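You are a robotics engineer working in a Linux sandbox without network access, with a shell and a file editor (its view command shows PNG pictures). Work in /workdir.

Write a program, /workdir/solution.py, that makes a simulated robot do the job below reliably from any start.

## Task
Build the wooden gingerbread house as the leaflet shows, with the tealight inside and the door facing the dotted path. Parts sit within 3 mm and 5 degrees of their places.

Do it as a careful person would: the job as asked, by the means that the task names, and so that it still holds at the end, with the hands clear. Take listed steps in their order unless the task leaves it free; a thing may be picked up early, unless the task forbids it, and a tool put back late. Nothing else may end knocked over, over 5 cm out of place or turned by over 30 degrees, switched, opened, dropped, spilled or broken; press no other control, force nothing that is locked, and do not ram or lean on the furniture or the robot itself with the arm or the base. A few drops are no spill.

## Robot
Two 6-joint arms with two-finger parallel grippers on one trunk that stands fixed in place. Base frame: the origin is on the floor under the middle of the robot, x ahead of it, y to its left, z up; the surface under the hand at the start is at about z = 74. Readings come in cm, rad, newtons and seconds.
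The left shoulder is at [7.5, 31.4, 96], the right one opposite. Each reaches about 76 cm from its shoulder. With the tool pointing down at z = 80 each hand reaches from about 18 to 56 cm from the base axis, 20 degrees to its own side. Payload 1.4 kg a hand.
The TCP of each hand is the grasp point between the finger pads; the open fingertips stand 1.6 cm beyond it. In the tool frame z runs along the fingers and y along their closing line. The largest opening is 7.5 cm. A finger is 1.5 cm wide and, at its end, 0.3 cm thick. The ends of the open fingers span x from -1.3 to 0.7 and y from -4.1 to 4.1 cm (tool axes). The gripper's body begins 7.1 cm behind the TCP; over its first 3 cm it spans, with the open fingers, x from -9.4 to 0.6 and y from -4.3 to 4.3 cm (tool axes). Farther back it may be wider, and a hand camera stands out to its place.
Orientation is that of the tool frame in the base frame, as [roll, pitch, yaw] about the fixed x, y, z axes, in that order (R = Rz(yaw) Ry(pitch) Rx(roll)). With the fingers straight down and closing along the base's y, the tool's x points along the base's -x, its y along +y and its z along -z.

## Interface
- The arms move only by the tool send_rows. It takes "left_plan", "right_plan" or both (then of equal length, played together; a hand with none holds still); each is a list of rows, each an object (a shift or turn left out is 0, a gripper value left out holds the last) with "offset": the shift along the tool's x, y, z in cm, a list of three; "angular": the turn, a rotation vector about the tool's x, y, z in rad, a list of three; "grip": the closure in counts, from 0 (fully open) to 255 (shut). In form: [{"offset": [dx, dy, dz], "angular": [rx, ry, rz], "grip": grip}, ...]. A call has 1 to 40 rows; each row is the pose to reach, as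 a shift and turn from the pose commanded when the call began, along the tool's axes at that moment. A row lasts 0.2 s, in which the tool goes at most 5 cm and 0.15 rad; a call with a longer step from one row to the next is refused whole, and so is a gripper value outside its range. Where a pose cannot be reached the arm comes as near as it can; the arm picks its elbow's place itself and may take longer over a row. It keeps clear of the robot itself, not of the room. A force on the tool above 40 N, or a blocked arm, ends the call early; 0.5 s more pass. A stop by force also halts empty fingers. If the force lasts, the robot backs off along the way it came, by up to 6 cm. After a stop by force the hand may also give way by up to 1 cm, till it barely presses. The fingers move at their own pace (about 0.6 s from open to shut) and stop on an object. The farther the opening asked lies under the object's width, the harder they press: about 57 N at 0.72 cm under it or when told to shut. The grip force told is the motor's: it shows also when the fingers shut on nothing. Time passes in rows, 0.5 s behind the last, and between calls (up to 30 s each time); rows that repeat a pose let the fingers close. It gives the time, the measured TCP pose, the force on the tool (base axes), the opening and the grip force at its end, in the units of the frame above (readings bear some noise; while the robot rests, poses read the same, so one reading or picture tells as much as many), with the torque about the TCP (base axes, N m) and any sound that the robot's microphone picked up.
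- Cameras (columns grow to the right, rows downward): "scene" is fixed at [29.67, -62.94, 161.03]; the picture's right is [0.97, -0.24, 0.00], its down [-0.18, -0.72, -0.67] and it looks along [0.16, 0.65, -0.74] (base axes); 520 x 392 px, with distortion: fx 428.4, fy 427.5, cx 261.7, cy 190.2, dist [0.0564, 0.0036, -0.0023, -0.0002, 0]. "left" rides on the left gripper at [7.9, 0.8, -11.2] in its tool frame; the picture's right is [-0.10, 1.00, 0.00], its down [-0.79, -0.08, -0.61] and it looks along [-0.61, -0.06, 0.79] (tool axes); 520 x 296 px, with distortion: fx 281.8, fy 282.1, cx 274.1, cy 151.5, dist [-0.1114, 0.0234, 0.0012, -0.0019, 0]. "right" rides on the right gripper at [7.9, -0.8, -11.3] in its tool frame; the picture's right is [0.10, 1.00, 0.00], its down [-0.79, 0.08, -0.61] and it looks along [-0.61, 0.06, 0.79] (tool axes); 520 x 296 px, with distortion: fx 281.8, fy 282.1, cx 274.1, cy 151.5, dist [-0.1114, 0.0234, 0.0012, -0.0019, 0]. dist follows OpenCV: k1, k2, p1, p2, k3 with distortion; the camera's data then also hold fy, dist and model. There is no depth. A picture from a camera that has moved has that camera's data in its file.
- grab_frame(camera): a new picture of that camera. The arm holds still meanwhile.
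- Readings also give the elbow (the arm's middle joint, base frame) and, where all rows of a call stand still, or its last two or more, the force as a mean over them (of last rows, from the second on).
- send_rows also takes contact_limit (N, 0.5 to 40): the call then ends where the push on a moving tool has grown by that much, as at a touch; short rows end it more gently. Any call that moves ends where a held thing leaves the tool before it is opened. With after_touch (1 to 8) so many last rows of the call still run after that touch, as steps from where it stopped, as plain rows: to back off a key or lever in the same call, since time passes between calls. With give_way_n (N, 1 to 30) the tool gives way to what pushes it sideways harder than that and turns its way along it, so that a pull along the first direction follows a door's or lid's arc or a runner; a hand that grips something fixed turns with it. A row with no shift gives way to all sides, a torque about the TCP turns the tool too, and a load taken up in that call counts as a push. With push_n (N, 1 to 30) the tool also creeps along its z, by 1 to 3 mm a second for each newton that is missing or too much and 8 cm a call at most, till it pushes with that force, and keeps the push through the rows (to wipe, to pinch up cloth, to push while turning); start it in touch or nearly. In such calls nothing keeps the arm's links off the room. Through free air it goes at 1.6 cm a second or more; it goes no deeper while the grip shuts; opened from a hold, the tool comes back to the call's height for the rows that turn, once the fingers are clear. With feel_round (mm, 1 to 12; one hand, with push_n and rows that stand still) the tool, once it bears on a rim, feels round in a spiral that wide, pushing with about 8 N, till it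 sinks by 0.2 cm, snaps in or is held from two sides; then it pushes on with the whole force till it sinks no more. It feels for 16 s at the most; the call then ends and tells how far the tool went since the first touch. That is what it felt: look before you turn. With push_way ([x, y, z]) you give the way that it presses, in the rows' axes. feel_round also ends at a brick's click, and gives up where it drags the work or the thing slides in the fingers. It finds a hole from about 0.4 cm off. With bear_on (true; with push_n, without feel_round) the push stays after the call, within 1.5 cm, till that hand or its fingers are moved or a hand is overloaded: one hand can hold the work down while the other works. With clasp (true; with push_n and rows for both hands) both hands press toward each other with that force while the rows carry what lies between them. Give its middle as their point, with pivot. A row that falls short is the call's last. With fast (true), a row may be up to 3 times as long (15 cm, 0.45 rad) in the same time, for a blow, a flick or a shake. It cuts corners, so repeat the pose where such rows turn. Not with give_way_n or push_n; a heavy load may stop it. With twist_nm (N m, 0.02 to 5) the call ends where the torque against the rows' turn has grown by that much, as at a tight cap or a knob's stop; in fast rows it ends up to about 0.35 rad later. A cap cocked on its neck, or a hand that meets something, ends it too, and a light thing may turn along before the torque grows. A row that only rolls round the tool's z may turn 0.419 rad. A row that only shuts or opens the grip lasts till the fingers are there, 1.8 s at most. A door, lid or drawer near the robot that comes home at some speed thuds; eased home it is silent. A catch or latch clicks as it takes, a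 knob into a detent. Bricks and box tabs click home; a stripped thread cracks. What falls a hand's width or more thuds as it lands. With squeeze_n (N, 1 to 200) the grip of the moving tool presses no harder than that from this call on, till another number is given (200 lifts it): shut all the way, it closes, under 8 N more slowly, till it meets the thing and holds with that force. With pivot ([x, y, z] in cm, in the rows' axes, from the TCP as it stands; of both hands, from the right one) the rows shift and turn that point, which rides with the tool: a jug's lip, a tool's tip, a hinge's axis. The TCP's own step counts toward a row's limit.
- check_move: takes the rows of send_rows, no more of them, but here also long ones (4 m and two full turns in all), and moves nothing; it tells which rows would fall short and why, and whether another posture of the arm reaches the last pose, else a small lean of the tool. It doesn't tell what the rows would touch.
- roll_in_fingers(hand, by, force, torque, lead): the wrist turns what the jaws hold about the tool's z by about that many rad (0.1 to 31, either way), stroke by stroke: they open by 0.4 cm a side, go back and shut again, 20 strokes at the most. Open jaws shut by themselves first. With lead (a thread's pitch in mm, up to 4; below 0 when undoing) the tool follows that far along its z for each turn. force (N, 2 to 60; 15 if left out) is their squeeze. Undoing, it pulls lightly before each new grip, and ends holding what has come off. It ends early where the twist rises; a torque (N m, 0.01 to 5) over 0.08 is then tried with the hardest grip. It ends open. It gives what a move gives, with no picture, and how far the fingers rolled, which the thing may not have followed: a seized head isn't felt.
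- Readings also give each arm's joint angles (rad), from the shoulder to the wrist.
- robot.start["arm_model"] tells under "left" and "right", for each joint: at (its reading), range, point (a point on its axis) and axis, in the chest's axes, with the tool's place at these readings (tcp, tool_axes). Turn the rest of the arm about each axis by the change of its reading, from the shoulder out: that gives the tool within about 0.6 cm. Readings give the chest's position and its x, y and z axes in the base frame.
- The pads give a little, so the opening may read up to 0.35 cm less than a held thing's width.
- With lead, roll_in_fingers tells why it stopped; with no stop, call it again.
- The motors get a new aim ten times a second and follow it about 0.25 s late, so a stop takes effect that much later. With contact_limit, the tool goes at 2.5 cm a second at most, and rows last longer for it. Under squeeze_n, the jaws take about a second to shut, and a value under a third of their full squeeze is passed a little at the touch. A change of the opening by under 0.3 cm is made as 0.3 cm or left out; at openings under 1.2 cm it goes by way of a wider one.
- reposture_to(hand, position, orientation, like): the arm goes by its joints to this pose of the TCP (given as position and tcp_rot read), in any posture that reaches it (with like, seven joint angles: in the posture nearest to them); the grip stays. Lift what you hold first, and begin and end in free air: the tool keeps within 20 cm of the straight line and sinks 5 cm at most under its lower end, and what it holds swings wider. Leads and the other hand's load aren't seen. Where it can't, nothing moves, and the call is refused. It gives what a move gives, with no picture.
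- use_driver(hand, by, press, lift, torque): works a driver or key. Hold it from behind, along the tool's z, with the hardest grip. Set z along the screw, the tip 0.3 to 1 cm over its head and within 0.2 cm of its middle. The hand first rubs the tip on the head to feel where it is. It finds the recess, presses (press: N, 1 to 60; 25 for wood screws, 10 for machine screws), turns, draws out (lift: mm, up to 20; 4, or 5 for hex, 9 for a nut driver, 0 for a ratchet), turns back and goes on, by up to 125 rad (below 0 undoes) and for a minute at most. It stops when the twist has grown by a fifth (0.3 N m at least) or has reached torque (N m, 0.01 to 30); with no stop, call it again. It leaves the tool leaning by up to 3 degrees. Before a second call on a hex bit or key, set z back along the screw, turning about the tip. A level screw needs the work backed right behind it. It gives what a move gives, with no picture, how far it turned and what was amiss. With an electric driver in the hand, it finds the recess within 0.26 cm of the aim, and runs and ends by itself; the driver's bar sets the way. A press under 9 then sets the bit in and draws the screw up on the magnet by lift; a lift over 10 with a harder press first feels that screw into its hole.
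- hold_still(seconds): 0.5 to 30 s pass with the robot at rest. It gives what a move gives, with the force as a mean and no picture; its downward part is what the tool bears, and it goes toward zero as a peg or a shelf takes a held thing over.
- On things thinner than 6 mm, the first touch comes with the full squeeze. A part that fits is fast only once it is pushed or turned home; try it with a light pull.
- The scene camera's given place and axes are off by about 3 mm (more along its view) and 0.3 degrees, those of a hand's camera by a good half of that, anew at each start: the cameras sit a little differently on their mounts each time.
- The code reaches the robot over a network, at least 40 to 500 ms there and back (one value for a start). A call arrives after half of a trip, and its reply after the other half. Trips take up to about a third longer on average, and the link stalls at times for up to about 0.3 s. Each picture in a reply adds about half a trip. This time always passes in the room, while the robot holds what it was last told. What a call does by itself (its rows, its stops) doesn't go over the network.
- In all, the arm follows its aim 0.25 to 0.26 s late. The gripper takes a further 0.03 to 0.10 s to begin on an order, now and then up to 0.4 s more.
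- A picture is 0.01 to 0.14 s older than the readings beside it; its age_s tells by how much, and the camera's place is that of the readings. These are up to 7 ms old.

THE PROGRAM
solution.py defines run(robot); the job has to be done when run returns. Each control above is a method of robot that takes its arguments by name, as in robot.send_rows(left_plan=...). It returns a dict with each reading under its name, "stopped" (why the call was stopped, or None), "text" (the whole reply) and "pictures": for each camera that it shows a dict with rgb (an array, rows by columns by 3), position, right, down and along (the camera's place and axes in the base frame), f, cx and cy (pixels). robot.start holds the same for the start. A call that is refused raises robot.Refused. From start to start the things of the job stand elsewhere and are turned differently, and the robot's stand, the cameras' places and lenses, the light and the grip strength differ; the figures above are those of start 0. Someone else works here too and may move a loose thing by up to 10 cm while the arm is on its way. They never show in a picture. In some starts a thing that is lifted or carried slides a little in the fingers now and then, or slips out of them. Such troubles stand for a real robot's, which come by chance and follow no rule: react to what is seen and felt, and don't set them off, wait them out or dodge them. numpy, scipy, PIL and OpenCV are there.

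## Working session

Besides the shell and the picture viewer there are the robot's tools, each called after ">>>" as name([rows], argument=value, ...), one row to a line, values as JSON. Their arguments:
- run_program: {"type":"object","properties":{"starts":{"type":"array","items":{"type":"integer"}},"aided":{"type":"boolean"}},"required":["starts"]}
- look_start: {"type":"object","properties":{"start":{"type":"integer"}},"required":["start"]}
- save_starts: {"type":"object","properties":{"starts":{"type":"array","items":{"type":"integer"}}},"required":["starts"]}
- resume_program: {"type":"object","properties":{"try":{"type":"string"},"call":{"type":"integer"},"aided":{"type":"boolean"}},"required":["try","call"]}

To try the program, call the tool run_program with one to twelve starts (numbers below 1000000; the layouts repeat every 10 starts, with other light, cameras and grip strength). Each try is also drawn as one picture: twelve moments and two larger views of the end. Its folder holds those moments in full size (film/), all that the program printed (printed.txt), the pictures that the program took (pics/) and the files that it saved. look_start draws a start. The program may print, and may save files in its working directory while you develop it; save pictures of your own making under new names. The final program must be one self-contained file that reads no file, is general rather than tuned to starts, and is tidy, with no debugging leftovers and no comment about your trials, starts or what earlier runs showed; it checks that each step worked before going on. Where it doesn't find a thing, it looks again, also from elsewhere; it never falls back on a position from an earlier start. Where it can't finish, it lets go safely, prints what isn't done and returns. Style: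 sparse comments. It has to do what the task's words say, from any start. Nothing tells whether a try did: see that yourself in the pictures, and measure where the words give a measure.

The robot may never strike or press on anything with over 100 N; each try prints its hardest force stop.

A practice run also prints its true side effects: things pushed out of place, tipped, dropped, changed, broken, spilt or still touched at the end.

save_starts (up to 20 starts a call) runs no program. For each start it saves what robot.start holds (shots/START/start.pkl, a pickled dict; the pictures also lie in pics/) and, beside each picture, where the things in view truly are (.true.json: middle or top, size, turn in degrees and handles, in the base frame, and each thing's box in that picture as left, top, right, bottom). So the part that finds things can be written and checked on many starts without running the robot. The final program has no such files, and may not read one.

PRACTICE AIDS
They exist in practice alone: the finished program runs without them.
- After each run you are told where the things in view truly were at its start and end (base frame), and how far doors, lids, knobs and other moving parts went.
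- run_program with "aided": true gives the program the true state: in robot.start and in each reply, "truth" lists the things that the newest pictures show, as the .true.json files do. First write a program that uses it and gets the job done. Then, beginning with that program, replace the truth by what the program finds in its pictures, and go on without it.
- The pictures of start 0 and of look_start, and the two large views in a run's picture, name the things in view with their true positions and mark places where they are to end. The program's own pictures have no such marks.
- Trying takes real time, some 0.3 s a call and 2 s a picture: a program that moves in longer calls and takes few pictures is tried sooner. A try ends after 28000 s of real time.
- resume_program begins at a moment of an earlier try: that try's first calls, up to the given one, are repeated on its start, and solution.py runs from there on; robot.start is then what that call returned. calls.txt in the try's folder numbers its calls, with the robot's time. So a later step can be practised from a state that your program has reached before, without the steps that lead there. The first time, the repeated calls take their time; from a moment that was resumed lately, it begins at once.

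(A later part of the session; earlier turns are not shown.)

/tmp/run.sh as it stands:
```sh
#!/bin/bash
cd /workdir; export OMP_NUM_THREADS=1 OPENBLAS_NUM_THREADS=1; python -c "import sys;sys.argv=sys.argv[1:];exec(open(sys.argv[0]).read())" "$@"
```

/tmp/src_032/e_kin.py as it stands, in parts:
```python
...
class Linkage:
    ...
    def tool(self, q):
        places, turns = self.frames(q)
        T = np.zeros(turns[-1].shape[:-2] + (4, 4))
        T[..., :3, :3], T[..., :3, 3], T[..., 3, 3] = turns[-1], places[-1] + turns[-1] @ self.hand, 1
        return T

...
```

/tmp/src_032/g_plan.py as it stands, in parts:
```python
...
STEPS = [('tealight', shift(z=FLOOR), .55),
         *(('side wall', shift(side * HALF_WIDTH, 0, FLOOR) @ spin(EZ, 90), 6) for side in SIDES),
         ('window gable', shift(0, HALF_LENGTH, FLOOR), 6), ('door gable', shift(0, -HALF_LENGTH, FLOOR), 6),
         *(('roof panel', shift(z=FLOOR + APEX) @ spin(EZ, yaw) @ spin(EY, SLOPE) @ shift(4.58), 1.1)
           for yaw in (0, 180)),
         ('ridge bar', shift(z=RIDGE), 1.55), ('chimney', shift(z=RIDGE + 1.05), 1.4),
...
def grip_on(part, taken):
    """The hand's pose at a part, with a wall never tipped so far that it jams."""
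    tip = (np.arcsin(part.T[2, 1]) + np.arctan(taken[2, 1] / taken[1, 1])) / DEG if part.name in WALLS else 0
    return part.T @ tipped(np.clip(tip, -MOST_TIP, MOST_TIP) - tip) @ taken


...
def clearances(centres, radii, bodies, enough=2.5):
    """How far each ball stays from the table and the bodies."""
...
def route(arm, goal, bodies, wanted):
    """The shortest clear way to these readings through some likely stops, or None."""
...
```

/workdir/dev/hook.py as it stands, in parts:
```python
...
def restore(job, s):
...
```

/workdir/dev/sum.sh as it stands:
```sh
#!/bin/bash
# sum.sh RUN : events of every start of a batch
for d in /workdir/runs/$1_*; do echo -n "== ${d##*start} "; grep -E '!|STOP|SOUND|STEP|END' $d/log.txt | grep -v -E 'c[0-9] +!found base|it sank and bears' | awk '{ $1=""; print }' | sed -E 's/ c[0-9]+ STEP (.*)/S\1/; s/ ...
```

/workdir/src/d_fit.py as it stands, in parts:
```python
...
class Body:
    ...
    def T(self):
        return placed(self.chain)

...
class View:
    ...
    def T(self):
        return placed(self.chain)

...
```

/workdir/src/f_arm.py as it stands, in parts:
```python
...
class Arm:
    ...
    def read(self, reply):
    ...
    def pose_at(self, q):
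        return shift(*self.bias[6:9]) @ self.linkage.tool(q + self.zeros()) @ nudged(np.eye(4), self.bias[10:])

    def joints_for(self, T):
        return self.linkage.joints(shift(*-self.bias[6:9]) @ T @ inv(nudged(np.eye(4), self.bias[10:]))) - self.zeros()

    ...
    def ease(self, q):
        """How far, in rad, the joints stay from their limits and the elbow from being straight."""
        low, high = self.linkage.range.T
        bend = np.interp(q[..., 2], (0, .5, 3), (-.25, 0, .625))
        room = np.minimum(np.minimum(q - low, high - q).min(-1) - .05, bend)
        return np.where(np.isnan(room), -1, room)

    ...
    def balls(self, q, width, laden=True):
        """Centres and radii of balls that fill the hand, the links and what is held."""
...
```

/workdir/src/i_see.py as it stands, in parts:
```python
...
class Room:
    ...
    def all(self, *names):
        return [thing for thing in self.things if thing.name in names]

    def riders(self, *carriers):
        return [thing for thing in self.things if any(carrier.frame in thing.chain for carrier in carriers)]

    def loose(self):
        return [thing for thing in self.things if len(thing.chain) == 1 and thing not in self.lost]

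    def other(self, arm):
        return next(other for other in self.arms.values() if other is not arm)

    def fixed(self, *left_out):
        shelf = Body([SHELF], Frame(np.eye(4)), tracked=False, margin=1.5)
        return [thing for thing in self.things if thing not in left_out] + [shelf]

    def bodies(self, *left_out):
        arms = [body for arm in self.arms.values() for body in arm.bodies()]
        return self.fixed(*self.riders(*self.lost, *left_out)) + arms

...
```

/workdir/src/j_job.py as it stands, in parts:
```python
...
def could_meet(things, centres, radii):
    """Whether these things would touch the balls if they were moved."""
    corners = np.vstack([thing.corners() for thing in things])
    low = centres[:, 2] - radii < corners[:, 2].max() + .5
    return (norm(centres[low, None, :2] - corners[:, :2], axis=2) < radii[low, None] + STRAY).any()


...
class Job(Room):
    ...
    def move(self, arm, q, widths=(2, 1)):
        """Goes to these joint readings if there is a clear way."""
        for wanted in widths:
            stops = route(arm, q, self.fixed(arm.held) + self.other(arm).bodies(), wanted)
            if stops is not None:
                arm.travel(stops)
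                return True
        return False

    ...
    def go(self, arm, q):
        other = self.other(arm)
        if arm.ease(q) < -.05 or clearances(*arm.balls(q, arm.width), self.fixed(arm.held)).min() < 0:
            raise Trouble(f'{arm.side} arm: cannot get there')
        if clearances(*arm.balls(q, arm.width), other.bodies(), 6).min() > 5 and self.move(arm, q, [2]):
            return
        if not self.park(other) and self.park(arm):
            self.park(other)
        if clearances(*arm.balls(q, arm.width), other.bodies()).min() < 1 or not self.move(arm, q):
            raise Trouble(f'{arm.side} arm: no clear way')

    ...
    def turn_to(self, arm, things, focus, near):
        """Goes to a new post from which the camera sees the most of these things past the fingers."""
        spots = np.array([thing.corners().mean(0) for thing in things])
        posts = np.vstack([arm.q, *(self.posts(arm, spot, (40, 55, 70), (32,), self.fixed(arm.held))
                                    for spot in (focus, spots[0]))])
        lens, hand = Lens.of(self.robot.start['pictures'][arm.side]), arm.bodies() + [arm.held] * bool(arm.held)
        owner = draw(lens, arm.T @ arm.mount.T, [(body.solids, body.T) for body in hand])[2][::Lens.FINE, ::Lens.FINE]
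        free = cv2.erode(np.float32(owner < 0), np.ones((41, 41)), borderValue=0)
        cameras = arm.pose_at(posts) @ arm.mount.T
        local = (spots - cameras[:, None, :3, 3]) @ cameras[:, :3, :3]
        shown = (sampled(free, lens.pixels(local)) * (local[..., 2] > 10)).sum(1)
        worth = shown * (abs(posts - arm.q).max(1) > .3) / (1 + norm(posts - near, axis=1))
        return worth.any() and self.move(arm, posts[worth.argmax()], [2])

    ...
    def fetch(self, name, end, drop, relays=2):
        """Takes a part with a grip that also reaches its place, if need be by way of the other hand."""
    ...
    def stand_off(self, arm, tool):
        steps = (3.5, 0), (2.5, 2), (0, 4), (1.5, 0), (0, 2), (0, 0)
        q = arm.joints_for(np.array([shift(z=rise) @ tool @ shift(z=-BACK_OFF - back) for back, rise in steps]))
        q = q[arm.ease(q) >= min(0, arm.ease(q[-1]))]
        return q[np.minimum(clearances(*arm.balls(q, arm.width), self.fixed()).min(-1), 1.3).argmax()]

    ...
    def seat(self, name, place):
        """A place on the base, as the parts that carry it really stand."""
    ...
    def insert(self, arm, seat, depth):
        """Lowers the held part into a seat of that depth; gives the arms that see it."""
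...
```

>>> run_program(starts=[227,230,231,232,233,234,235,236])

```text
start 227: the program ran to its end; ended at 1259 s after 605 calls; force stops 0; side effects: none; picture: runs/034_start227/film.png
truly, at the start (base frame, cm): snowy house base middle [49.0, 0.3, 77.8], turned -91.0 degrees; door gable middle [60.8, 30.7, 81.0], turned -98.0 degrees; window gable middle [59.2, 19.2, 81.0], turned -98.0 degrees; side wall middle [56.1, 31.4, 77.9], turned -98.0 degrees; side wall middle [54.5, 19.9, 77.9], turned -98.0 degrees; roof panel middle [47.8, -17.0, 75.2], turned -95.0 degrees; roof panel middle [44.9, -29.8, 75.2], turned -95.0 degrees; ridge bar middle [63.0, -18.6, 75.2], turned -14.0 degrees; chimney middle [71.7, -29.1, 75.6], turned -73.0 degrees; battery tealight middle [45.6, 14.9, 75.8], turned -112.0 degrees; wooden fir middle [40.4, 22.2, 77.1], turned -53.0 degrees; wooden fir middle [47.7, 25.4, 77.1], turned -65.0 degrees; striped lamp post middle [37.5, 28.2, 77.1], turned -89.0 degrees; slotted wall holder middle [57.6, 25.3, 75.1], turned -98.0 degrees
truly, at the end (base frame, cm): snowy house base middle [49.1, 0.3, 77.8], turned -91.0 degrees; door gable middle [46.8, 0.4, 81.8], turned -91.0 degrees; side wall middle [51.9, 4.7, 78.7], turned -1.0 degrees; roof panel middle [52.0, 4.6, 84.2], turned 88.0 degrees; roof panel middle [51.6, -4.1, 84.2], turned -92.0 degrees; ridge bar middle [51.9, 0.2, 87.6], turned -92.0 degrees; chimney middle [52.0, 0.2, 89.1], turned -77.0 degrees; wooden fir middle [41.8, -6.6, 78.7], turned 43.0 degrees; wooden fir middle [42.1, 7.6, 78.7], turned -30.0 degrees; striped lamp post middle [40.9, 3.5, 78.7], turned -18.0 degrees

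start 230: the program ran to its end; ended at 1079 s after 476 calls; force stops 0; side effects: none; picture: runs/034_start230/film.png
truly, at the start (base frame, cm): snowy house base middle [57.7, 2.4, 77.8], turned -84.0 degrees; door gable middle [59.1, 37.8, 81.0], turned -82.0 degrees; window gable middle [60.6, 26.3, 81.0], turned -82.0 degrees; side wall middle [54.3, 37.2, 77.9], turned -82.0 degrees; side wall middle [55.8, 25.7, 77.9], turned -82.0 degrees; roof panel middle [51.6, -17.4, 75.2], turned -88.0 degrees; roof panel middle [51.2, -29.5, 75.2], turned -91.0 degrees; ridge bar middle [67.7, -17.9, 75.2], turned -12.0 degrees; chimney middle [62.7, -34.8, 75.6], turned -100.0 degrees; battery tealight middle [42.5, 11.2, 75.8], turned -110.0 degrees; wooden fir middle [36.4, 19.5, 77.1], turned -61.0 degrees; wooden fir middle [44.5, 29.1, 77.1], turned -108.0 degrees; striped lamp post middle [49.1, 35.9, 77.1], turned -84.0 degrees
truly, at the end (base frame, cm): snowy house base middle [57.7, 2.4, 77.8], turned -84.0 degrees; door gable middle [55.4, 2.1, 81.8], turned -84.0 degrees; window gable middle [65.4, 3.1, 81.8], turned -84.0 degrees; side wall middle [59.9, 7.1, 78.7], turned 6.0 degrees; roof panel middle [60.0, 7.0, 84.2], turned 96.0 degrees; roof panel middle [61.0, -1.7, 84.2], turned -84.0 degrees; ridge bar middle [60.5, 2.7, 87.6], turned 96.0 degrees; chimney middle [62.7, -34.8, 75.6], turned -100.0 degrees; wooden fir middle [36.4, 19.5, 77.1], turned -61.0 degrees; wooden fir middle [44.5, 29.1, 77.1], turned -108.0 degrees; striped lamp post middle [49.1, 35.9, 77.1], turned -84.0 degrees
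Stopped: right arm: the move fell short. Not in place: chimney, lamp post, fir, fir

start 231: the program ran to its end; ended at 1200 s after 591 calls; force stops 0; side effects: none; picture: runs/034_start231/film.png
truly, at the start (base frame, cm): snowy house base middle [52.3, 2.9, 77.8], turned -96.0 degrees; door gable middle [58.1, 33.5, 81.0], turned -90.0 degrees; window gable middle [58.0, 21.9, 81.0], turned -90.0 degrees; side wall middle [53.3, 33.6, 77.9], turned -90.0 degrees; side wall middle [53.2, 22.0, 77.9], turned -90.0 degrees; roof panel middle [50.8, -14.7, 75.2], turned -93.0 degrees; roof panel middle [42.7, -31.0, 75.2], turned -110.0 degrees; ridge bar middle [63.0, -18.5, 75.2], turned 3.0 degrees; chimney middle [56.5, -30.3, 75.6], turned -103.0 degrees; battery tealight middle [36.0, 15.1, 75.8], turned -97.0 degrees; wooden fir middle [38.9, 21.1, 77.1], turned -107.0 degrees; wooden fir middle [36.9, 30.1, 77.1], turned -119.0 degrees; striped lamp post middle [47.2, 35.9, 77.1], turned -85.0 degrees; slotted wall holder middle [55.6, 27.7, 75.1], turned -90.0 degrees
truly, at the end (base frame, cm): snowy house base middle [52.3, 2.9, 77.8], turned -96.0 degrees; door gable middle [50.1, 3.2, 81.8], turned -97.0 degrees; window gable middle [60.0, 2.1, 81.8], turned -97.0 degrees; side wall middle [55.5, 7.1, 78.7], turned -7.0 degrees; roof panel middle [55.5, 7.0, 84.2], turned 83.0 degrees; roof panel middle [54.5, -1.7, 84.2], turned -97.0 degrees; ridge bar middle [55.1, 2.7, 87.6], turned 83.0 degrees; chimney middle [55.0, 2.7, 89.1], turned 12.0 degrees; wooden fir middle [46.0, 10.8, 78.7], turned -104.0 degrees; wooden fir middle [44.4, -3.3, 78.7], turned -15.0 degrees; striped lamp post middle [44.4, 6.8, 78.7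], turned -39.0 degrees

start 232: the program ran to its end; ended at 1244 s after 589 calls; force stops 0; side effects: none; picture: runs/034_start232/film.png
truly, at the start (base frame, cm): snowy house base middle [49.2, 2.3, 77.8], turned -100.0 degrees; door gable middle [59.1, 33.8, 81.0], turned -80.0 degrees; window gable middle [61.2, 22.4, 81.0], turned -80.0 degrees; side wall middle [54.4, 32.9, 77.9], turned -80.0 degrees; side wall middle [56.5, 21.5, 77.9], turned -80.0 degrees; roof panel middle [45.3, -15.3, 75.2], turned -91.0 degrees; roof panel middle [45.9, -31.0, 75.2], turned -79.0 degrees; ridge bar middle [59.2, -18.2, 75.2], turned -22.0 degrees; chimney middle [71.6, -30.8, 75.6], turned -102.0 degrees; battery tealight middle [47.0, 17.5, 75.8], turned -90.0 degrees; wooden fir middle [43.5, 23.9, 77.1], turned -68.0 degrees; wooden fir middle [43.2, 30.4, 77.1], turned -84.0 degrees; striped lamp post middle [47.7, 36.3, 77.1], turned -67.0 degrees
truly, at the end (base frame, cm): snowy house base middle [49.3, 2.3, 77.8], turned -100.0 degrees; door gable middle [47.1, 2.7, 81.8], turned -100.0 degrees; window gable middle [56.9, 0.9, 81.8], turned -100.0 degrees; side wall middle [52.7, 6.2, 78.7], turned -10.0 degrees; roof panel middle [52.7, 6.1, 84.2], turned 80.0 degrees; roof panel middle [51.1, -2.5, 84.2], turned -100.0 degrees; ridge bar middle [51.9, 1.8, 87.6], turned 80.0 degrees; chimney middle [51.9, 1.8, 89.1], turned -67.0 degrees; wooden fir middle [43.4, 10.5, 78.7], turned -110.0 degrees; wooden fir middle [41.0, -3.5, 78.7], turned -28.0 degrees; striped lamp post middle [41.6, 6.6, 78.7], turned -7.0 degrees

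start 233: the program ran to its end; ended at 1271 s after 557 calls; force stops 0; side effects: none; picture: runs/034_start233/film.png
truly, at the start (base frame, cm): snowy house base middle [50.6, 2.1, 77.8], turned -86.0 degrees; door gable middle [63.8, 31.9, 81.0], turned -93.0 degrees; window gable middle [63.2, 20.3, 81.0], turned -93.0 degrees; side wall middle [59.0, 32.2, 77.9], turned -93.0 degrees; side wall middle [58.4, 20.6, 77.9], turned -93.0 degrees; roof panel middle [47.4, -16.3, 75.2], turned -84.0 degrees; roof panel middle [47.0, -31.9, 75.2], turned -81.0 degrees; ridge bar middle [67.1, -14.1, 75.2], turned 16.0 degrees; chimney middle [57.7, -33.7, 75.6], turned -82.0 degrees; battery tealight middle [35.6, 12.3, 75.8], turned -95.0 degrees; wooden fir middle [37.5, 22.6, 77.1], turned -112.0 degrees; wooden fir middle [36.4, 29.9, 77.1], turned -114.0 degrees; striped lamp post middle [49.9, 39.3, 77.1], turned -108.0 degrees
truly, at the end (base frame, cm): snowy house base middle [50.6, 2.1, 77.8], turned -86.0 degrees; door gable middle [48.3, 2.0, 81.8], turned -86.0 degrees; window gable middle [58.3, 2.7, 81.8], turned -86.0 degrees; side wall middle [53.0, 6.8, 78.7], turned -176.0 degrees; side wall middle [53.7, -2.2, 78.7], turned 4.0 degrees; roof panel middle [53.7, -2.0, 84.2], turned -86.0 degrees; roof panel middle [52.9, 6.7, 84.2], turned 94.0 degrees; ridge bar middle [53.5, 2.4, 87.6], turned 94.0 degrees; chimney middle [53.4, 2.4, 89.1], turned 16.0 degrees; wooden fir middle [44.0, -5.5, 78.7], turned -141.0 degrees; wooden fir middle [42.9, 8.7, 78.7], turned -98.0 degrees; striped lamp post middle [42.1, 4.5, 78.7], turned -153.0 degrees

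start 234: the program ran to its end; ended at 1357 s after 615 calls; force stops 0; side effects: none; picture: runs/034_start234/film.png
truly, at the start (base frame, cm): snowy house base middle [57.1, 3.1, 77.8], turned -85.0 degrees; door gable middle [59.7, 34.1, 81.0], turned -80.0 degrees; window gable middle [61.8, 22.7, 81.0], turned -80.0 degrees; side wall middle [55.0, 33.2, 77.9], turned -80.0 degrees; side wall middle [57.1, 21.8, 77.9], turned -80.0 degrees; roof panel middle [44.3, -17.3, 75.2], turned -93.0 degrees; roof panel middle [45.6, -31.8, 75.2], turned -70.0 degrees; ridge bar middle [65.2, -17.6, 75.2], turned -15.0 degrees; chimney middle [73.3, -18.6, 75.6], turned -84.0 degrees; battery tealight middle [44.4, 18.8, 75.8], turned -110.0 degrees; wooden fir middle [35.1, 18.6, 77.1], turned -126.0 degrees; wooden fir middle [38.4, 26.6, 77.1], turned -71.0 degrees; striped lamp post middle [48.3, 41.3, 77.1], turned -101.0 degrees; slotted wall holder middle [58.4, 28.0, 75.1], turned -80.0 degrees
truly, at the end (base frame, cm): snowy house base middle [57.1, 3.1, 77.8], turned -85.0 degrees; door gable middle [54.9, 2.8, 81.8], turned -85.0 degrees; side wall middle [59.5, 7.8, 78.7], turned 5.0 degrees; roof panel middle [59.5, 7.6, 84.2], turned 95.0 degrees; roof panel middle [60.2, -1.1, 84.2], turned -85.0 degrees; ridge bar middle [60.0, 3.3, 87.6], turned -86.0 degrees; chimney middle [60.0, 3.3, 89.1], turned -55.0 degrees; wooden fir middle [50.6, -4.6, 78.7], turned -124.0 degrees; wooden fir middle [49.4, 9.5, 78.7], turned -31.0 degrees; striped lamp post middle [48.7, 5.3, 78.7], turned -95.0 degrees

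start 235: the program ran to its end; ended at 1283 s after 605 calls; force stops 0; side effects: none; picture: runs/034_start235/film.png
truly, at the start (base frame, cm): snowy house base middle [50.4, 3.5, 77.8], turned -92.0 degrees; door gable middle [63.1, 33.5, 81.0], turned -82.0 degrees; window gable middle [64.7, 22.0, 81.0], turned -82.0 degrees; side wall middle [58.3, 32.9, 77.9], turned -82.0 degrees; side wall middle [59.9, 21.4, 77.9], turned -82.0 degrees; roof panel middle [44.0, -14.6, 75.2], turned -89.0 degrees; roof panel middle [40.3, -27.1, 75.2], turned -87.0 degrees; ridge bar middle [61.5, -17.3, 75.2], turned -38.0 degrees; chimney middle [65.0, -33.6, 75.6], turned -63.0 degrees; battery tealight middle [45.2, 17.7, 75.8], turned -84.0 degrees; wooden fir middle [49.0, 23.5, 77.1], turned -59.0 degrees; wooden fir middle [35.5, 26.7, 77.1], turned -113.0 degrees; striped lamp post middle [47.9, 28.9, 77.1], turned -69.0 degrees; slotted wall holder middle [61.5, 27.4, 75.1], turned -82.0 degrees
truly, at the end (base frame, cm): snowy house base middle [50.4, 3.5, 77.8], turned -92.0 degrees; door gable middle [48.1, 3.5, 81.8], turned -92.0 degrees; side wall middle [53.2, 7.9, 78.7], turned -2.0 degrees; side wall middle [53.0, -1.1, 78.7], turned -2.0 degrees; roof panel middle [53.2, 7.7, 84.2], turned 88.0 degrees; roof panel middle [53.0, -1.0, 84.2], turned -92.0 degrees; ridge bar middle [53.1, 3.4, 87.6], turned -92.0 degrees; chimney middle [53.1, 3.4, 89.1], turned -10.0 degrees; wooden fir middle [43.4, 10.8, 78.7], turned -21.0 degrees; wooden fir middle [43.0, -3.4, 78.7], turned -9.0 degrees; striped lamp post middle [42.3, 6.7, 78.7], turned -10.0 degrees

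start 236: the program ran to its end; ended at 1234 s after 595 calls; force stops 0; side effects: none; picture: runs/034_start236/film.png
truly, at the start (base frame, cm): snowy house base middle [54.8, 3.2, 77.8], turned -90.0 degrees; door gable middle [60.4, 34.4, 81.0], turned -85.0 degrees; window gable middle [61.4, 22.8, 81.0], turned -85.0 degrees; side wall middle [55.6, 33.9, 77.9], turned -85.0 degrees; side wall middle [56.7, 22.4, 77.9], turned -85.0 degrees; roof panel middle [45.7, -15.6, 75.2], turned -71.0 degrees; roof panel middle [43.3, -29.5, 75.2], turned -99.0 degrees; ridge bar middle [63.3, -20.0, 75.2], turned 12.0 degrees; chimney middle [73.3, -25.9, 75.6], turned -58.0 degrees; battery tealight middle [38.3, 11.2, 75.8], turned -59.0 degrees; wooden fir middle [40.2, 19.3, 77.1], turned -96.0 degrees; wooden fir middle [40.6, 32.8, 77.1], turned -110.0 degrees; striped lamp post middle [47.3, 29.3, 77.1], turned -117.0 degrees
truly, at the end (base frame, cm): snowy house base middle [54.8, 3.2, 77.8], turned -90.0 degrees; door gable middle [52.6, 3.3, 81.8], turned -90.0 degrees; window gable middle [62.6, 3.1, 81.8], turned -91.0 degrees; side wall middle [57.6, 7.7, 78.7], turned -1.0 degrees; roof panel middle [57.5, 7.6, 84.2], turned 89.0 degrees; roof panel middle [57.5, -1.2, 84.2], turned -91.0 degrees; ridge bar middle [57.4, 3.0, 87.6], turned 89.0 degrees; chimney middle [57.5, 3.0, 89.1], turned -12.0 degrees; wooden fir middle [47.6, -3.8, 78.7], turned -112.0 degrees; wooden fir middle [47.8, 10.4, 78.7], turned -178.0 degrees; striped lamp post middle [46.6, 6.3, 78.7], turned -58.0 degrees
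```

```bash
cd /workdir; bash dev/sum.sh 034; echo; awk '/STEP 8/{f=1} f' runs/034_start230/log.txt | cut -c1-260 | head -70
```

```text
== 227 S-1; c20 turn la+fi+fi True; c35 turn fi True;S1; c470 turn fi True;S10; c521 turn fi True;S11; c605 END;
== 230 S-1; c23 gone tealight 0 127; c23 found tealight; c23 T:the tealight has moved; c39 turn fi True;S1; c449 STOP send_rows None ['right hand out of reach, approached as far; c450 T:right arm: the move fell short; c453 STOP send_rows None ['right hand out of reach, approached as far; c454 T:right arm: the move fell short; c457 STOP send_rows None ['right hand out of reach, approached as far; c458 T:right arm: the move fell short; c461 STOP send_rows None ['right hand out of reach, approached as far; c462 T:right arm: the move fell short; c465 STOP send_rows None ['right hand out of reach, approached as far; c466 T:right arm: the move fell short; c469 STOP send_rows None ['right hand out of reach, approached as far; c470 T:right arm: the move fell short; c473 STOP send_rows None ['right hand out of reach, approached as far; c474 T:right arm: the move fell short; c476 END;
== 231 S-1; c591 END;
== 232 S-1; c20 turn ho+fi False;S1; c466 turn fi True;S10; c589 END;
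== 233 S-1; c35 turn fi True;S1; c187 turn ho False;S4; c406 turn ba False;S9; c557 END;
== 234 S-1; c23 turn fi+fi True; c38 turn fi True;S1; c289 gone roof panel 7 286; c289 found roof panel; c289 T:the roof panel has moved;S6; c615 END;
== 235 S-1; c171 turn ho False;S4; c332 turn ba True;S7; c605 END;
== 236 S-1; c10 found base;S0; c25 turn fi True;S1; c132 gone holder 64 98;S2; c135 found holder;S3; c255 gone roof panel 0 327;S5; c291 found roof panel;S6; c511 slip [-0.01 -0.02 -0.04 -2.5 1.0 -0.2] 110 -> 132;S10; c595 END;

  726 c445  STEP 8
  726 c445  PICK right chimney [ 63.17 -35.35  74.  ] tool z [ 0.44 -0.63 -0.64]
  727 c446    jaws right 4.18 -> 4.19 0.0
  730 c447    travel right 1 to [ 54.15 -24.71  83.17] qerr [-1 -5 -6 -1  1 -1]
  731 c448    look r ch:129/129 | r[-0.07 0.11 -0.07 -0.1 -0.1 -0.1]
  733 c449  STOP send_rows None ['right hand out of reach, approached as far as the arm can']
  734 c450  !TROUBLE right arm: the move fell short
  734 c450  PICK right chimney [ 63.03 -35.3   74.  ] tool z [ 0.44 -0.63 -0.64]
  734 c450    jaws right 4.18 -> 4.19 0.1
  736 c451    travel right 1 to [ 53.71 -24.72  82.33] qerr [-1 10 -1 -1  3 -2]
  736 c452    look r ch:130/130 | r[-0.07 -0.01 -0.05 -0.0 -0.1 0.0]
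  739 c453  STOP send_rows None ['right hand out of reach, approached as far as the arm can']
  739 c454  !TROUBLE right arm: the move fell short
  739 c454  PICK right chimney [ 63.04 -35.2   74.  ] tool z [ 0.44 -0.63 -0.64]
  739 c454    jaws right 4.18 -> 4.19 0.0
  741 c455    travel right 1 to [ 53.78 -24.51  82.57] qerr [ 0  7 -3  1 -1 -4]
  742 c456    look r ch:128/129 | r[-0.02 -0.02 -0.00 0.0 -0.0 0.0]
  744 c457  STOP send_rows None ['right hand out of reach, approached as far as the arm can']
  744 c458  !TROUBLE right arm: the move fell short
  744 c458  PICK right chimney [ 63.06 -35.16  74.  ] tool z [ 0.44 -0.63 -0.64]
  744 c458    jaws right 4.18 -> 4.19 0.0
  746 c459    travel right 1 to [ 53.81 -24.54  82.62] qerr [ 0  4 -2  1  7  2]
  747 c460    look r ch:128/128 | r[0.01 0.00 0.02 0.0 0.0 -0.0]
  749 c461  STOP send_rows None ['right hand out of reach, approached as far as the arm can']
  749 c462  !TROUBLE right arm: the move fell short
  749 c462  PICK right chimney [ 63.05 -35.19  74.  ] tool z [ 0.44 -0.63 -0.64]
  749 c462    jaws right 4.18 -> 4.19 0.0
  751 c463    travel right 1 to [ 53.77 -24.51  82.8 ] qerr [-1 -1  0  1 -1 -1]
  751 c464    look r ch:130/130 | r[-0.02 -0.01 -0.00 0.0 -0.0 0.0]
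  753 c465  STOP send_rows None ['right hand out of reach, approached as far as the arm can']
  753 c466  !TROUBLE right arm: the move fell short
  753 c466  PICK right chimney [ 63.06 -35.16  74.  ] tool z [ 0.44 -0.63 -0.64]
  753 c466    jaws right 4.18 -> 4.19 0.1
  755 c467    travel right 1 to [ 53.84 -24.47  82.8 ] qerr [ 0 -1  1 -2  2  0]
  756 c468    look r ch:132/132 | r[0.01 0.02 -0.01 -0.0 -0.0 -0.0]
  757 c469  STOP send_rows None ['right hand out of reach, approached as far as the arm can']
  758 c470  !TROUBLE right arm: the move fell short
  758 c470  PICK right chimney [ 63.03 -35.18  74.  ] tool z [ 0.44 -0.63 -0.64]
  758 c470    jaws right 4.18 -> 4.19 0.0
  760 c471    travel right 1 to [ 53.83 -24.48  82.77] qerr [-1  3 -4  2 -3  1]
  761 c472    look r ch:129/129 | r[0.01 -0.02 0.02 0.0 0.0 0.0]
  763 c473  STOP send_rows None ['right hand out of reach, approached as far as the arm can']
  763 c474  !TROUBLE right arm: the move fell short
  765 c475    travel left 1 to [ 24.8   48.91 102.12] qerr [ -2 -11   5   5   2   3]
  768 c476    travel right 1 to [ 25.06 -48.94 102.27] qerr [  2 -15   4  -1  -1   1]
  768 c476  END
```

```bash
cd /workdir && cat > /tmp/t.py <<'EOF'
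import sys,re
sys.path.insert(0,'/workdir')
from dev.view import *
np.set_printoptions(precision=3)
r=Run('034_start230');j=r.job
st=[x for x in r.recs if x['kind']=='state' and x['call']==445][-1]
restore(j,st['after'])
got=[]
def pick(arm,part,taken):
    arm.width=4.19
    q=j.stand_off(arm,grip_on(part,taken));print('stand-off',q,arm.ease(q),arm.pose_at(q)[:3,3]);print('grip',arm.joints_for(grip_on(part,taken)));got.append(q)
j.pick=pick
name,place,depth=STEPS[8];end=j.seat(name,place);j.fetch(name,end,(depth+1.5)*end[:3,2])
arm=j.arms['right'];print(arm.linkage.range.T, arm.drag, arm.sag)
print('post',r.looks[448]['after']['arms']['right']['q'])
st=[x for x in r.recs if x['kind']=='state' and x['call']==450][-1];print('ended',st['after']['arms']['right']['q'])
restore(j,r.looks[448]['after'])
print(route(arm,got[0],j.fixed()+j.arms['left'].bodies(),2))
EOF
/tmp/run.sh /tmp/t.py; grep -l "out of reach" runs/*/log.txt | tr '\n' ' '; sed -n 447,451p runs/034_start230/calls.txt
```

```text
stand-off [0.173 0.926 1.296 0.499 2.353 1.024] 0.19905217190218266 [ 59.589 -30.162  81.25 ]
grip [0.079 1.097 1.165 0.381 2.308 0.911]
[[-2.583 -1.536  0.035 -1.536  0.035 -2.059]
 [ 3.019  2.059  3.054  1.536  3.107  2.059]] [0.009 0.019 0.014 0.015 0.017 0.012] [-0.    -0.002 -0.003 -0.002 -0.     0.   ]
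post [-0.009  0.747  1.452  0.668  1.452  1.265]
ended [0.579 0.791 1.215 0.899 1.396 1.105]
[array([0.173, 0.926, 1.296, 0.499, 2.353, 1.024])]
runs/015_start100/log.txt runs/015_start102/log.txt runs/015_start104/log.txt runs/015_start105/log.txt runs/015_start106/log.txt runs/015_start108/log.txt runs/015_start109/log.txt runs/019_start131/log.txt runs/019_start136/log.txt runs/034_start230/log.txt 447 1002.4 s send_rows
448 1002.6 s grab_frame
449 1006.9 s send_rows
450 1007.8 s reposture_to
451 1012.3 s send_rows
```

```bash
cd /workdir && cat >> /tmp/t.py <<'EOF'
q0=r.looks[448]['after']['arms']['right']['q'];qe=st['after']['arms']['right']['q']
for q in (q0,qe,got[0]): print(arm.linkage.tool(q)[:3].round(2))
print([ (x['kind'],x['call']) for x in r.recs if 444<x['call']<456])
EOF
/tmp/run.sh /tmp/t.py; grep -h -B3 -m1 "out of reach" runs/019_start131/log.txt runs/019_start136/log.txt | cut -c1-170
```

```text
stand-off [0.173 0.926 1.296 0.499 2.353 1.024] 0.19905217190218266 [ 59.589 -30.162  81.25 ]
grip [0.079 1.097 1.165 0.381 2.308 0.911]
[[-2.583 -1.536  0.035 -1.536  0.035 -2.059]
 [ 3.019  2.059  3.054  1.536  3.107  2.059]] [0.009 0.019 0.014 0.015 0.017 0.012] [-0.    -0.002 -0.003 -0.002 -0.     0.   ]
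post [-0.009  0.747  1.452  0.668  1.452  1.265]
ended [0.579 0.791 1.215 0.899 1.396 1.105]
[array([0.173, 0.926, 1.296, 0.499, 2.353, 1.024])]
[[ -0.31   0.91   0.27  54.44]
 [  0.95   0.29   0.12 -24.31]
 [  0.03   0.29  -0.96  82.91]]
[[-0.88  0.47  0.1  43.35]
 [ 0.48  0.84  0.27  2.47]
 [ 0.05  0.29 -0.96 86.75]]
[[ -0.33   0.85   0.41  59.85]
 [  0.56   0.52  -0.64 -29.78]
 [ -0.76   0.01  -0.65  80.92]]
[('look', 445), ('step', 445), ('state', 445), ('move', 447), ('look', 448), ('state', 450), ('move', 451), ('look', 452), ('state', 454), ('move', 455)]
  544 c328      align [0.13 -0.24 0.10 0.9 -0.0 -0.5] 
  547 c332    look l ro:279/310 | l[0.03 0.01 0.01 0.0 0.1 -0.0]
  547 c332      align [0.06 0.05 -0.06 0.1 -0.1 -2.1] ok
  547 c333  STOP send_rows None ['left hand out of reach, approached as far as the arm can']
--
  993 c590    look r+l ba:281/318 ro:95/331 ro:307/307 ri:220/331 ch:131/389 si:154/182 wi:31/42 | l[0.01 -0.01 0.01 0.0 0.0 0.0] r[-0.06 -0.01 -0.00 0.0 0.0 0.0] | held[
  993 c590      part [0.18 0.23 1.44 0.7 0.1 -0.4]
  993 c590    !FEEL
 1008 c591  STOP send_rows None ['right hand out of reach, approached as far as the arm can']
```

```bash
cd /workdir && cat > /tmp/t.py <<'EOF'
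import sys,re
sys.path.insert(0,'/workdir')
from dev.view import *
np.set_printoptions(precision=3)
r=Run('034_start230');j=r.job
st=[x for x in r.recs if x['kind']=='state' and x['call']==450][-1]
restore(j,r.looks[448]['after']);arm=j.arms['right'];L=j.arms['left']
q=np.array([0.173,0.926,1.296,0.499,2.353,1.024]);qe=st['after']['arms']['right']['q']
print([t.name for t in j.loose() if could_meet(j.riders(t),*arm.balls(q,arm.width))])
got=[];j.move=lambda a,p,w:got.append(p) or True
j.turn_to(arm,[j.base],j.all('chimney')[0].T[:3,3],q)
print('post',got[0],arm.pose_at(got[0])[:3,3],'ended',qe,'left',L.T[:3,3],L.q)
for p in (got[0],qe):
    c,rad=arm.balls(p,arm.width);k=clearances(c,rad,L.bodies(),10);print(k.min(),c[k.argmin()],rad[k.argmin()],arm.ease(p),clearances(c,rad,j.fixed(),10).min())
print(route(arm,got[0],j.fixed()+L.bodies(),2))
for x in r.recs:
    if x['kind']=='state' and x['call']>=450: print(x['after']['arms']['right']['q'])
EOF
/tmp/run.sh /tmp/t.py; ls runs/034_start230/film
```

```text
['base']
post [0.602 0.796 1.202 0.91  1.398 1.095] [42.319  3.155 87.073] ended [0.579 0.791 1.215 0.899 1.396 1.105] left [58.18   4.049 91.361] [ 0.426  0.698  1.285  0.354  1.391 -0.159]
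-2.0368633161801295 [ 50.771   0.825 104.893] 3.3 0.175509730344374 3.9036556502311006
-1.588857145112966 [ 51.368  -0.275 104.841] 3.3 0.17875000000000002 3.821909571969676
[array([0.602, 0.796, 1.202, 0.91 , 1.398, 1.095])]
[0.579 0.791 1.215 0.899 1.396 1.105]
[0.574 0.792 1.22  0.89  1.396 1.107]
[0.571 0.791 1.22  0.89  1.393 1.101]
[0.572 0.791 1.218 0.892 1.4   1.105]
[0.567 0.796 1.216 0.892 1.396 1.107]
[0.583 0.789 1.22  0.895 1.4   1.105]
[0.571 0.791 1.22  0.887 1.4   1.107]
[0.571 0.791 1.22  0.887 1.4   1.107]
00_0s.png
01_57s.png
02_83s.png
03_133s.png
04_186s.png
05_266s.png
06_332s.png
07_462s.png
08_649s.png
09_854s.png
10_949s.png
11_1079s.png
```

```bash
cd /workdir && cat > /tmp/e.py <<'EOF'
from dev.sub import sub
sub('j_job.py',
("""        for wanted in widths:
            stops = route(arm, q, self.fixed(arm.held) + self.other(arm).bodies(), wanted)
""","""        other = self.other(arm).bodies()
        if clearances(*arm.balls(q, arm.width), other).min() < 1:
            return False
        for wanted in widths:
            stops = route(arm, q, self.fixed(arm.held) + other, wanted)
"""),
("        if clearances(*arm.balls(q, arm.width), other.bodies()).min() < 1 or not self.move(arm, q):","        if not self.move(arm, q):"),
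("""        posts = np.vstack([arm.q, *(self.posts(arm, spot, (40, 55, 70), (32,), self.fixed(arm.held))
                                    for spot in (focus, spots[0]))])
""","""        obstacles = self.fixed(arm.held) + self.other(arm).bodies()
        posts = np.vstack([arm.q, *(self.posts(arm, aim, (40, 55, 70), (32,), obstacles) for aim in (focus, spots[0]))])
"""))
EOF
python -c "import sys;sys.path.insert(0,'/workdir');exec(open('/tmp/e.py').read())"; python dev/build.py dev/e0.py; awk 'length>120 {print FILENAME": "FNR": "$0}' src/*.py; sed -n 1,125p src/j_job.py; timeout 550 python dev/plan.py 'range(0,12)'
```

```text
# ---------------------------------------------------------------- the job

HOVER, STRAY = .3, 10.5
# Posts to look from: swing, reach, height, pitch, roll and twist.
SURVEY = [(-25, 28, 100, 5), (-25, 34, 94, 22, 12, -15), (-5, 30, 96, 0, -15, -30), (0, 38, 100, 18),
          (-50, 30, 102, 5), (-40, 42, 101, 15), (22, 28, 100, 5)]


def grip_tolerance(name):
    return (.3, .1, .2, 2, 4, 2) if name == 'side wall' else (.15, .1, .15, 2, 4, 8 if name in ROUND else 3)


def fit_tolerance(name):
    if name in ROUND:
        return .08, .08, .15, 2, 2, 30
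    return (.1, .1, .15, 1.5, .8, .8) if name in WALLS else (.1, .07, .15, 1, 2, .7)


def sits(name, place, T, slack=1.):
    return within(place, T, (.3, .3, .25, 4, 4, 180 if name in ROUND else 4), slack)


def could_meet(things, centres, radii):
    """Whether these things would touch the balls if they were moved."""
    corners = np.vstack([thing.corners() for thing in things])
    low = centres[:, 2] - radii < corners[:, 2].max() + .5
    return (norm(centres[low, None, :2] - corners[:, :2], axis=2) < radii[low, None] + STRAY).any()


def knowledge(picture, camera, part, bodies):
    """What a picture from there would tell about the part's pose among the other bodies."""
    eye = Frame(camera)
    edges = Edges(View(picture, eye), [part] + bodies, most=150)
    H = np.diag(np.tile(sizes([1, 1, 1, 10, 10, 10]) ** -2, 2))
    if len(edges.owner):
        J = edges.slopes([part.chain[0], eye]) * np.minimum(edges.strength, 1.2)[:, None]
        H += J.T @ J / 4
    return np.linalg.inv(np.linalg.inv(H)[:6, :6])


class Job(Room):
    def __init__(self, robot):
        super().__init__(robot)
        self.grips = {name: Grips(name) for name in PINCH}

    # ---- moving

    def move(self, arm, q, widths=(2, 1)):
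        """Goes to these joint readings if there is a clear way."""
        other = self.other(arm).bodies()
        if clearances(*arm.balls(q, arm.width), other).min() < 1:
            return False
        for wanted in widths:
            stops = route(arm, q, self.fixed(arm.held) + other, wanted)
            if stops is not None:
                arm.travel(stops)
                return True
        return False

    def park(self, arm):
        goal = tucked(arm, 45)
        return abs(arm.q - goal).max() < .1 or self.move(arm, goal)

    def set_jaws(self, arm, width):
        if width > arm.width + .2 and clearances(*arm.balls(arm.q, width), self.fixed()).min() < .5:
            self.park(arm)
        arm.jaws(width)

    def go(self, arm, q):
        other = self.other(arm)
        if arm.ease(q) < -.05 or clearances(*arm.balls(q, arm.width), self.fixed(arm.held)).min() < 0:
            raise Trouble(f'{arm.side} arm: cannot get there')
        if clearances(*arm.balls(q, arm.width), other.bodies(), 6).min() > 5 and self.move(arm, q, [2]):
            return
        if not self.park(other) and self.park(arm):
            self.park(other)
        if not self.move(arm, q):
            raise Trouble(f'{arm.side} arm: no clear way')

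    def approach(self, arm, q, focus):
        """Goes there by way of looks at the spot and at all that may have been moved into the hand's way."""
        known = self.loose()
        unseen = [thing for thing in known if could_meet(self.riders(thing), *arm.balls(q, arm.width))]
        posts = self.posts(arm, focus, (25, 40, 55), (30,), self.fixed(arm.held))
        if len(posts):
            self.go(arm, posts[norm(posts - q, axis=1).argmin()])
        for looks_left in (2, 1, 0):
            self.look(arm)
            strays = [thing for thing in known if thing in self.lost]
            if strays:
                raise Trouble(f'the {strays[0].name} has moved')
            unseen = [thing for thing in unseen if not confirmed(self.riders(thing))]
            if not (unseen and looks_left and self.turn_to(arm, unseen, focus, q)):
                break
        self.go(arm, q)

    def turn_to(self, arm, things, focus, near):
        """Goes to a new post from which the camera sees the most of these things past the fingers."""
        spots = np.array([thing.corners().mean(0) for thing in things])
        obstacles = self.fixed(arm.held) + self.other(arm).bodies()
        posts = np.vstack([arm.q, *(self.posts(arm, aim, (40, 55, 70), (32,), obstacles) for aim in (focus, spots[0]))])
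        lens, hand = Lens.of(self.robot.start['pictures'][arm.side]), arm.bodies() + [arm.held] * bool(arm.held)
        owner = draw(lens, arm.T @ arm.mount.T, [(body.solids, body.T) for body in hand])[2][::Lens.FINE, ::Lens.FINE]
        free = cv2.erode(np.float32(owner < 0), np.ones((41, 41)), borderValue=0)
        cameras = arm.pose_at(posts) @ arm.mount.T
        local = (spots - cameras[:, None, :3, 3]) @ cameras[:, :3, :3]
        shown = (sampled(free, lens.pixels(local)) * (local[..., 2] > 10)).sum(1)
        worth = shown * (abs(posts - arm.q).max(1) > .3) / (1 + norm(posts - near, axis=1))
        return worth.any() and self.move(arm, posts[worth.argmax()], [2])

    def align(self, arm, riding, goal, tolerance, eyes):
        """Moves and looks by turns till the hand, or what it holds, is at the goal."""
        for slack in (1, 1, 1.2, 1.5, 2, 3):
            arm.reach(inv(arm.T) @ riding.T, goal(), tolerance)
            self.look(*eyes)
            if within(goal(), riding.T, tolerance, slack):
                return
        raise Trouble(f'{arm.side} arm: cannot be lined up')

    # ---- looking round

    def sight(self, arm):
        """Finds the base with one hand; gives the hand's place as seen from the base, and as read."""
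0 ok   dy  0 b[52  0] h[62 28] teR siL0.4 siL wiL doL roR ~ roL riR chR laL fiL
1 ok   dy 10 b[53 14] h[58 42] teL siL wiL doL roR roL riL0.2 chR laL fiL
2 ok   dy  0 b[59  0] h[59 26] teR siL0.4 siL wiL doL roR ~ roL riR chR laL fiR fiL
3 ok   dy -6 b[58 -4] h[57 22] teR siR0.3 siL wiL doL roR ~ roL riR chR laL fiR fiL
4 ok   dy  0 b[62  0] h[59 31] teL siL wiL doL roR ~ roL riR chR laL fiL
5 ok   dy  7 b[57  8] h[59 35] teL siL wiL doL roR ~ roL riR0.3 chR laL fiL
6 ok   dy  0 b[55  1] h[60 29] teL siL0.3 siL wiL doL roR ~ roL riR chR laL fiR fiL
7 ok   dy  9 b[59 10] h[61 35] teL siL siL0.4 wiL doL roR ~ roL ~ riL chR0.3 laL fiL
8 ok   dy  1 b[54  6] h[57 30] teL siL wiL doL roR ~ roL riR chR laL fiL
9 ok   dy -5 b[58 -2] h[63 26] teR siL wiL doL roR ~ roL riR chR laL fiR fiL
10 ok   dy -1 b[61 -1] h[57 29] teL siL wiL doL roR ~ roL riR chR laL fiR fiL
11 ok   dy  0 b[56  0] h[60 25] teR siL wiL doL roR ~ roL riR0.2 chR laL fiR fiL
```

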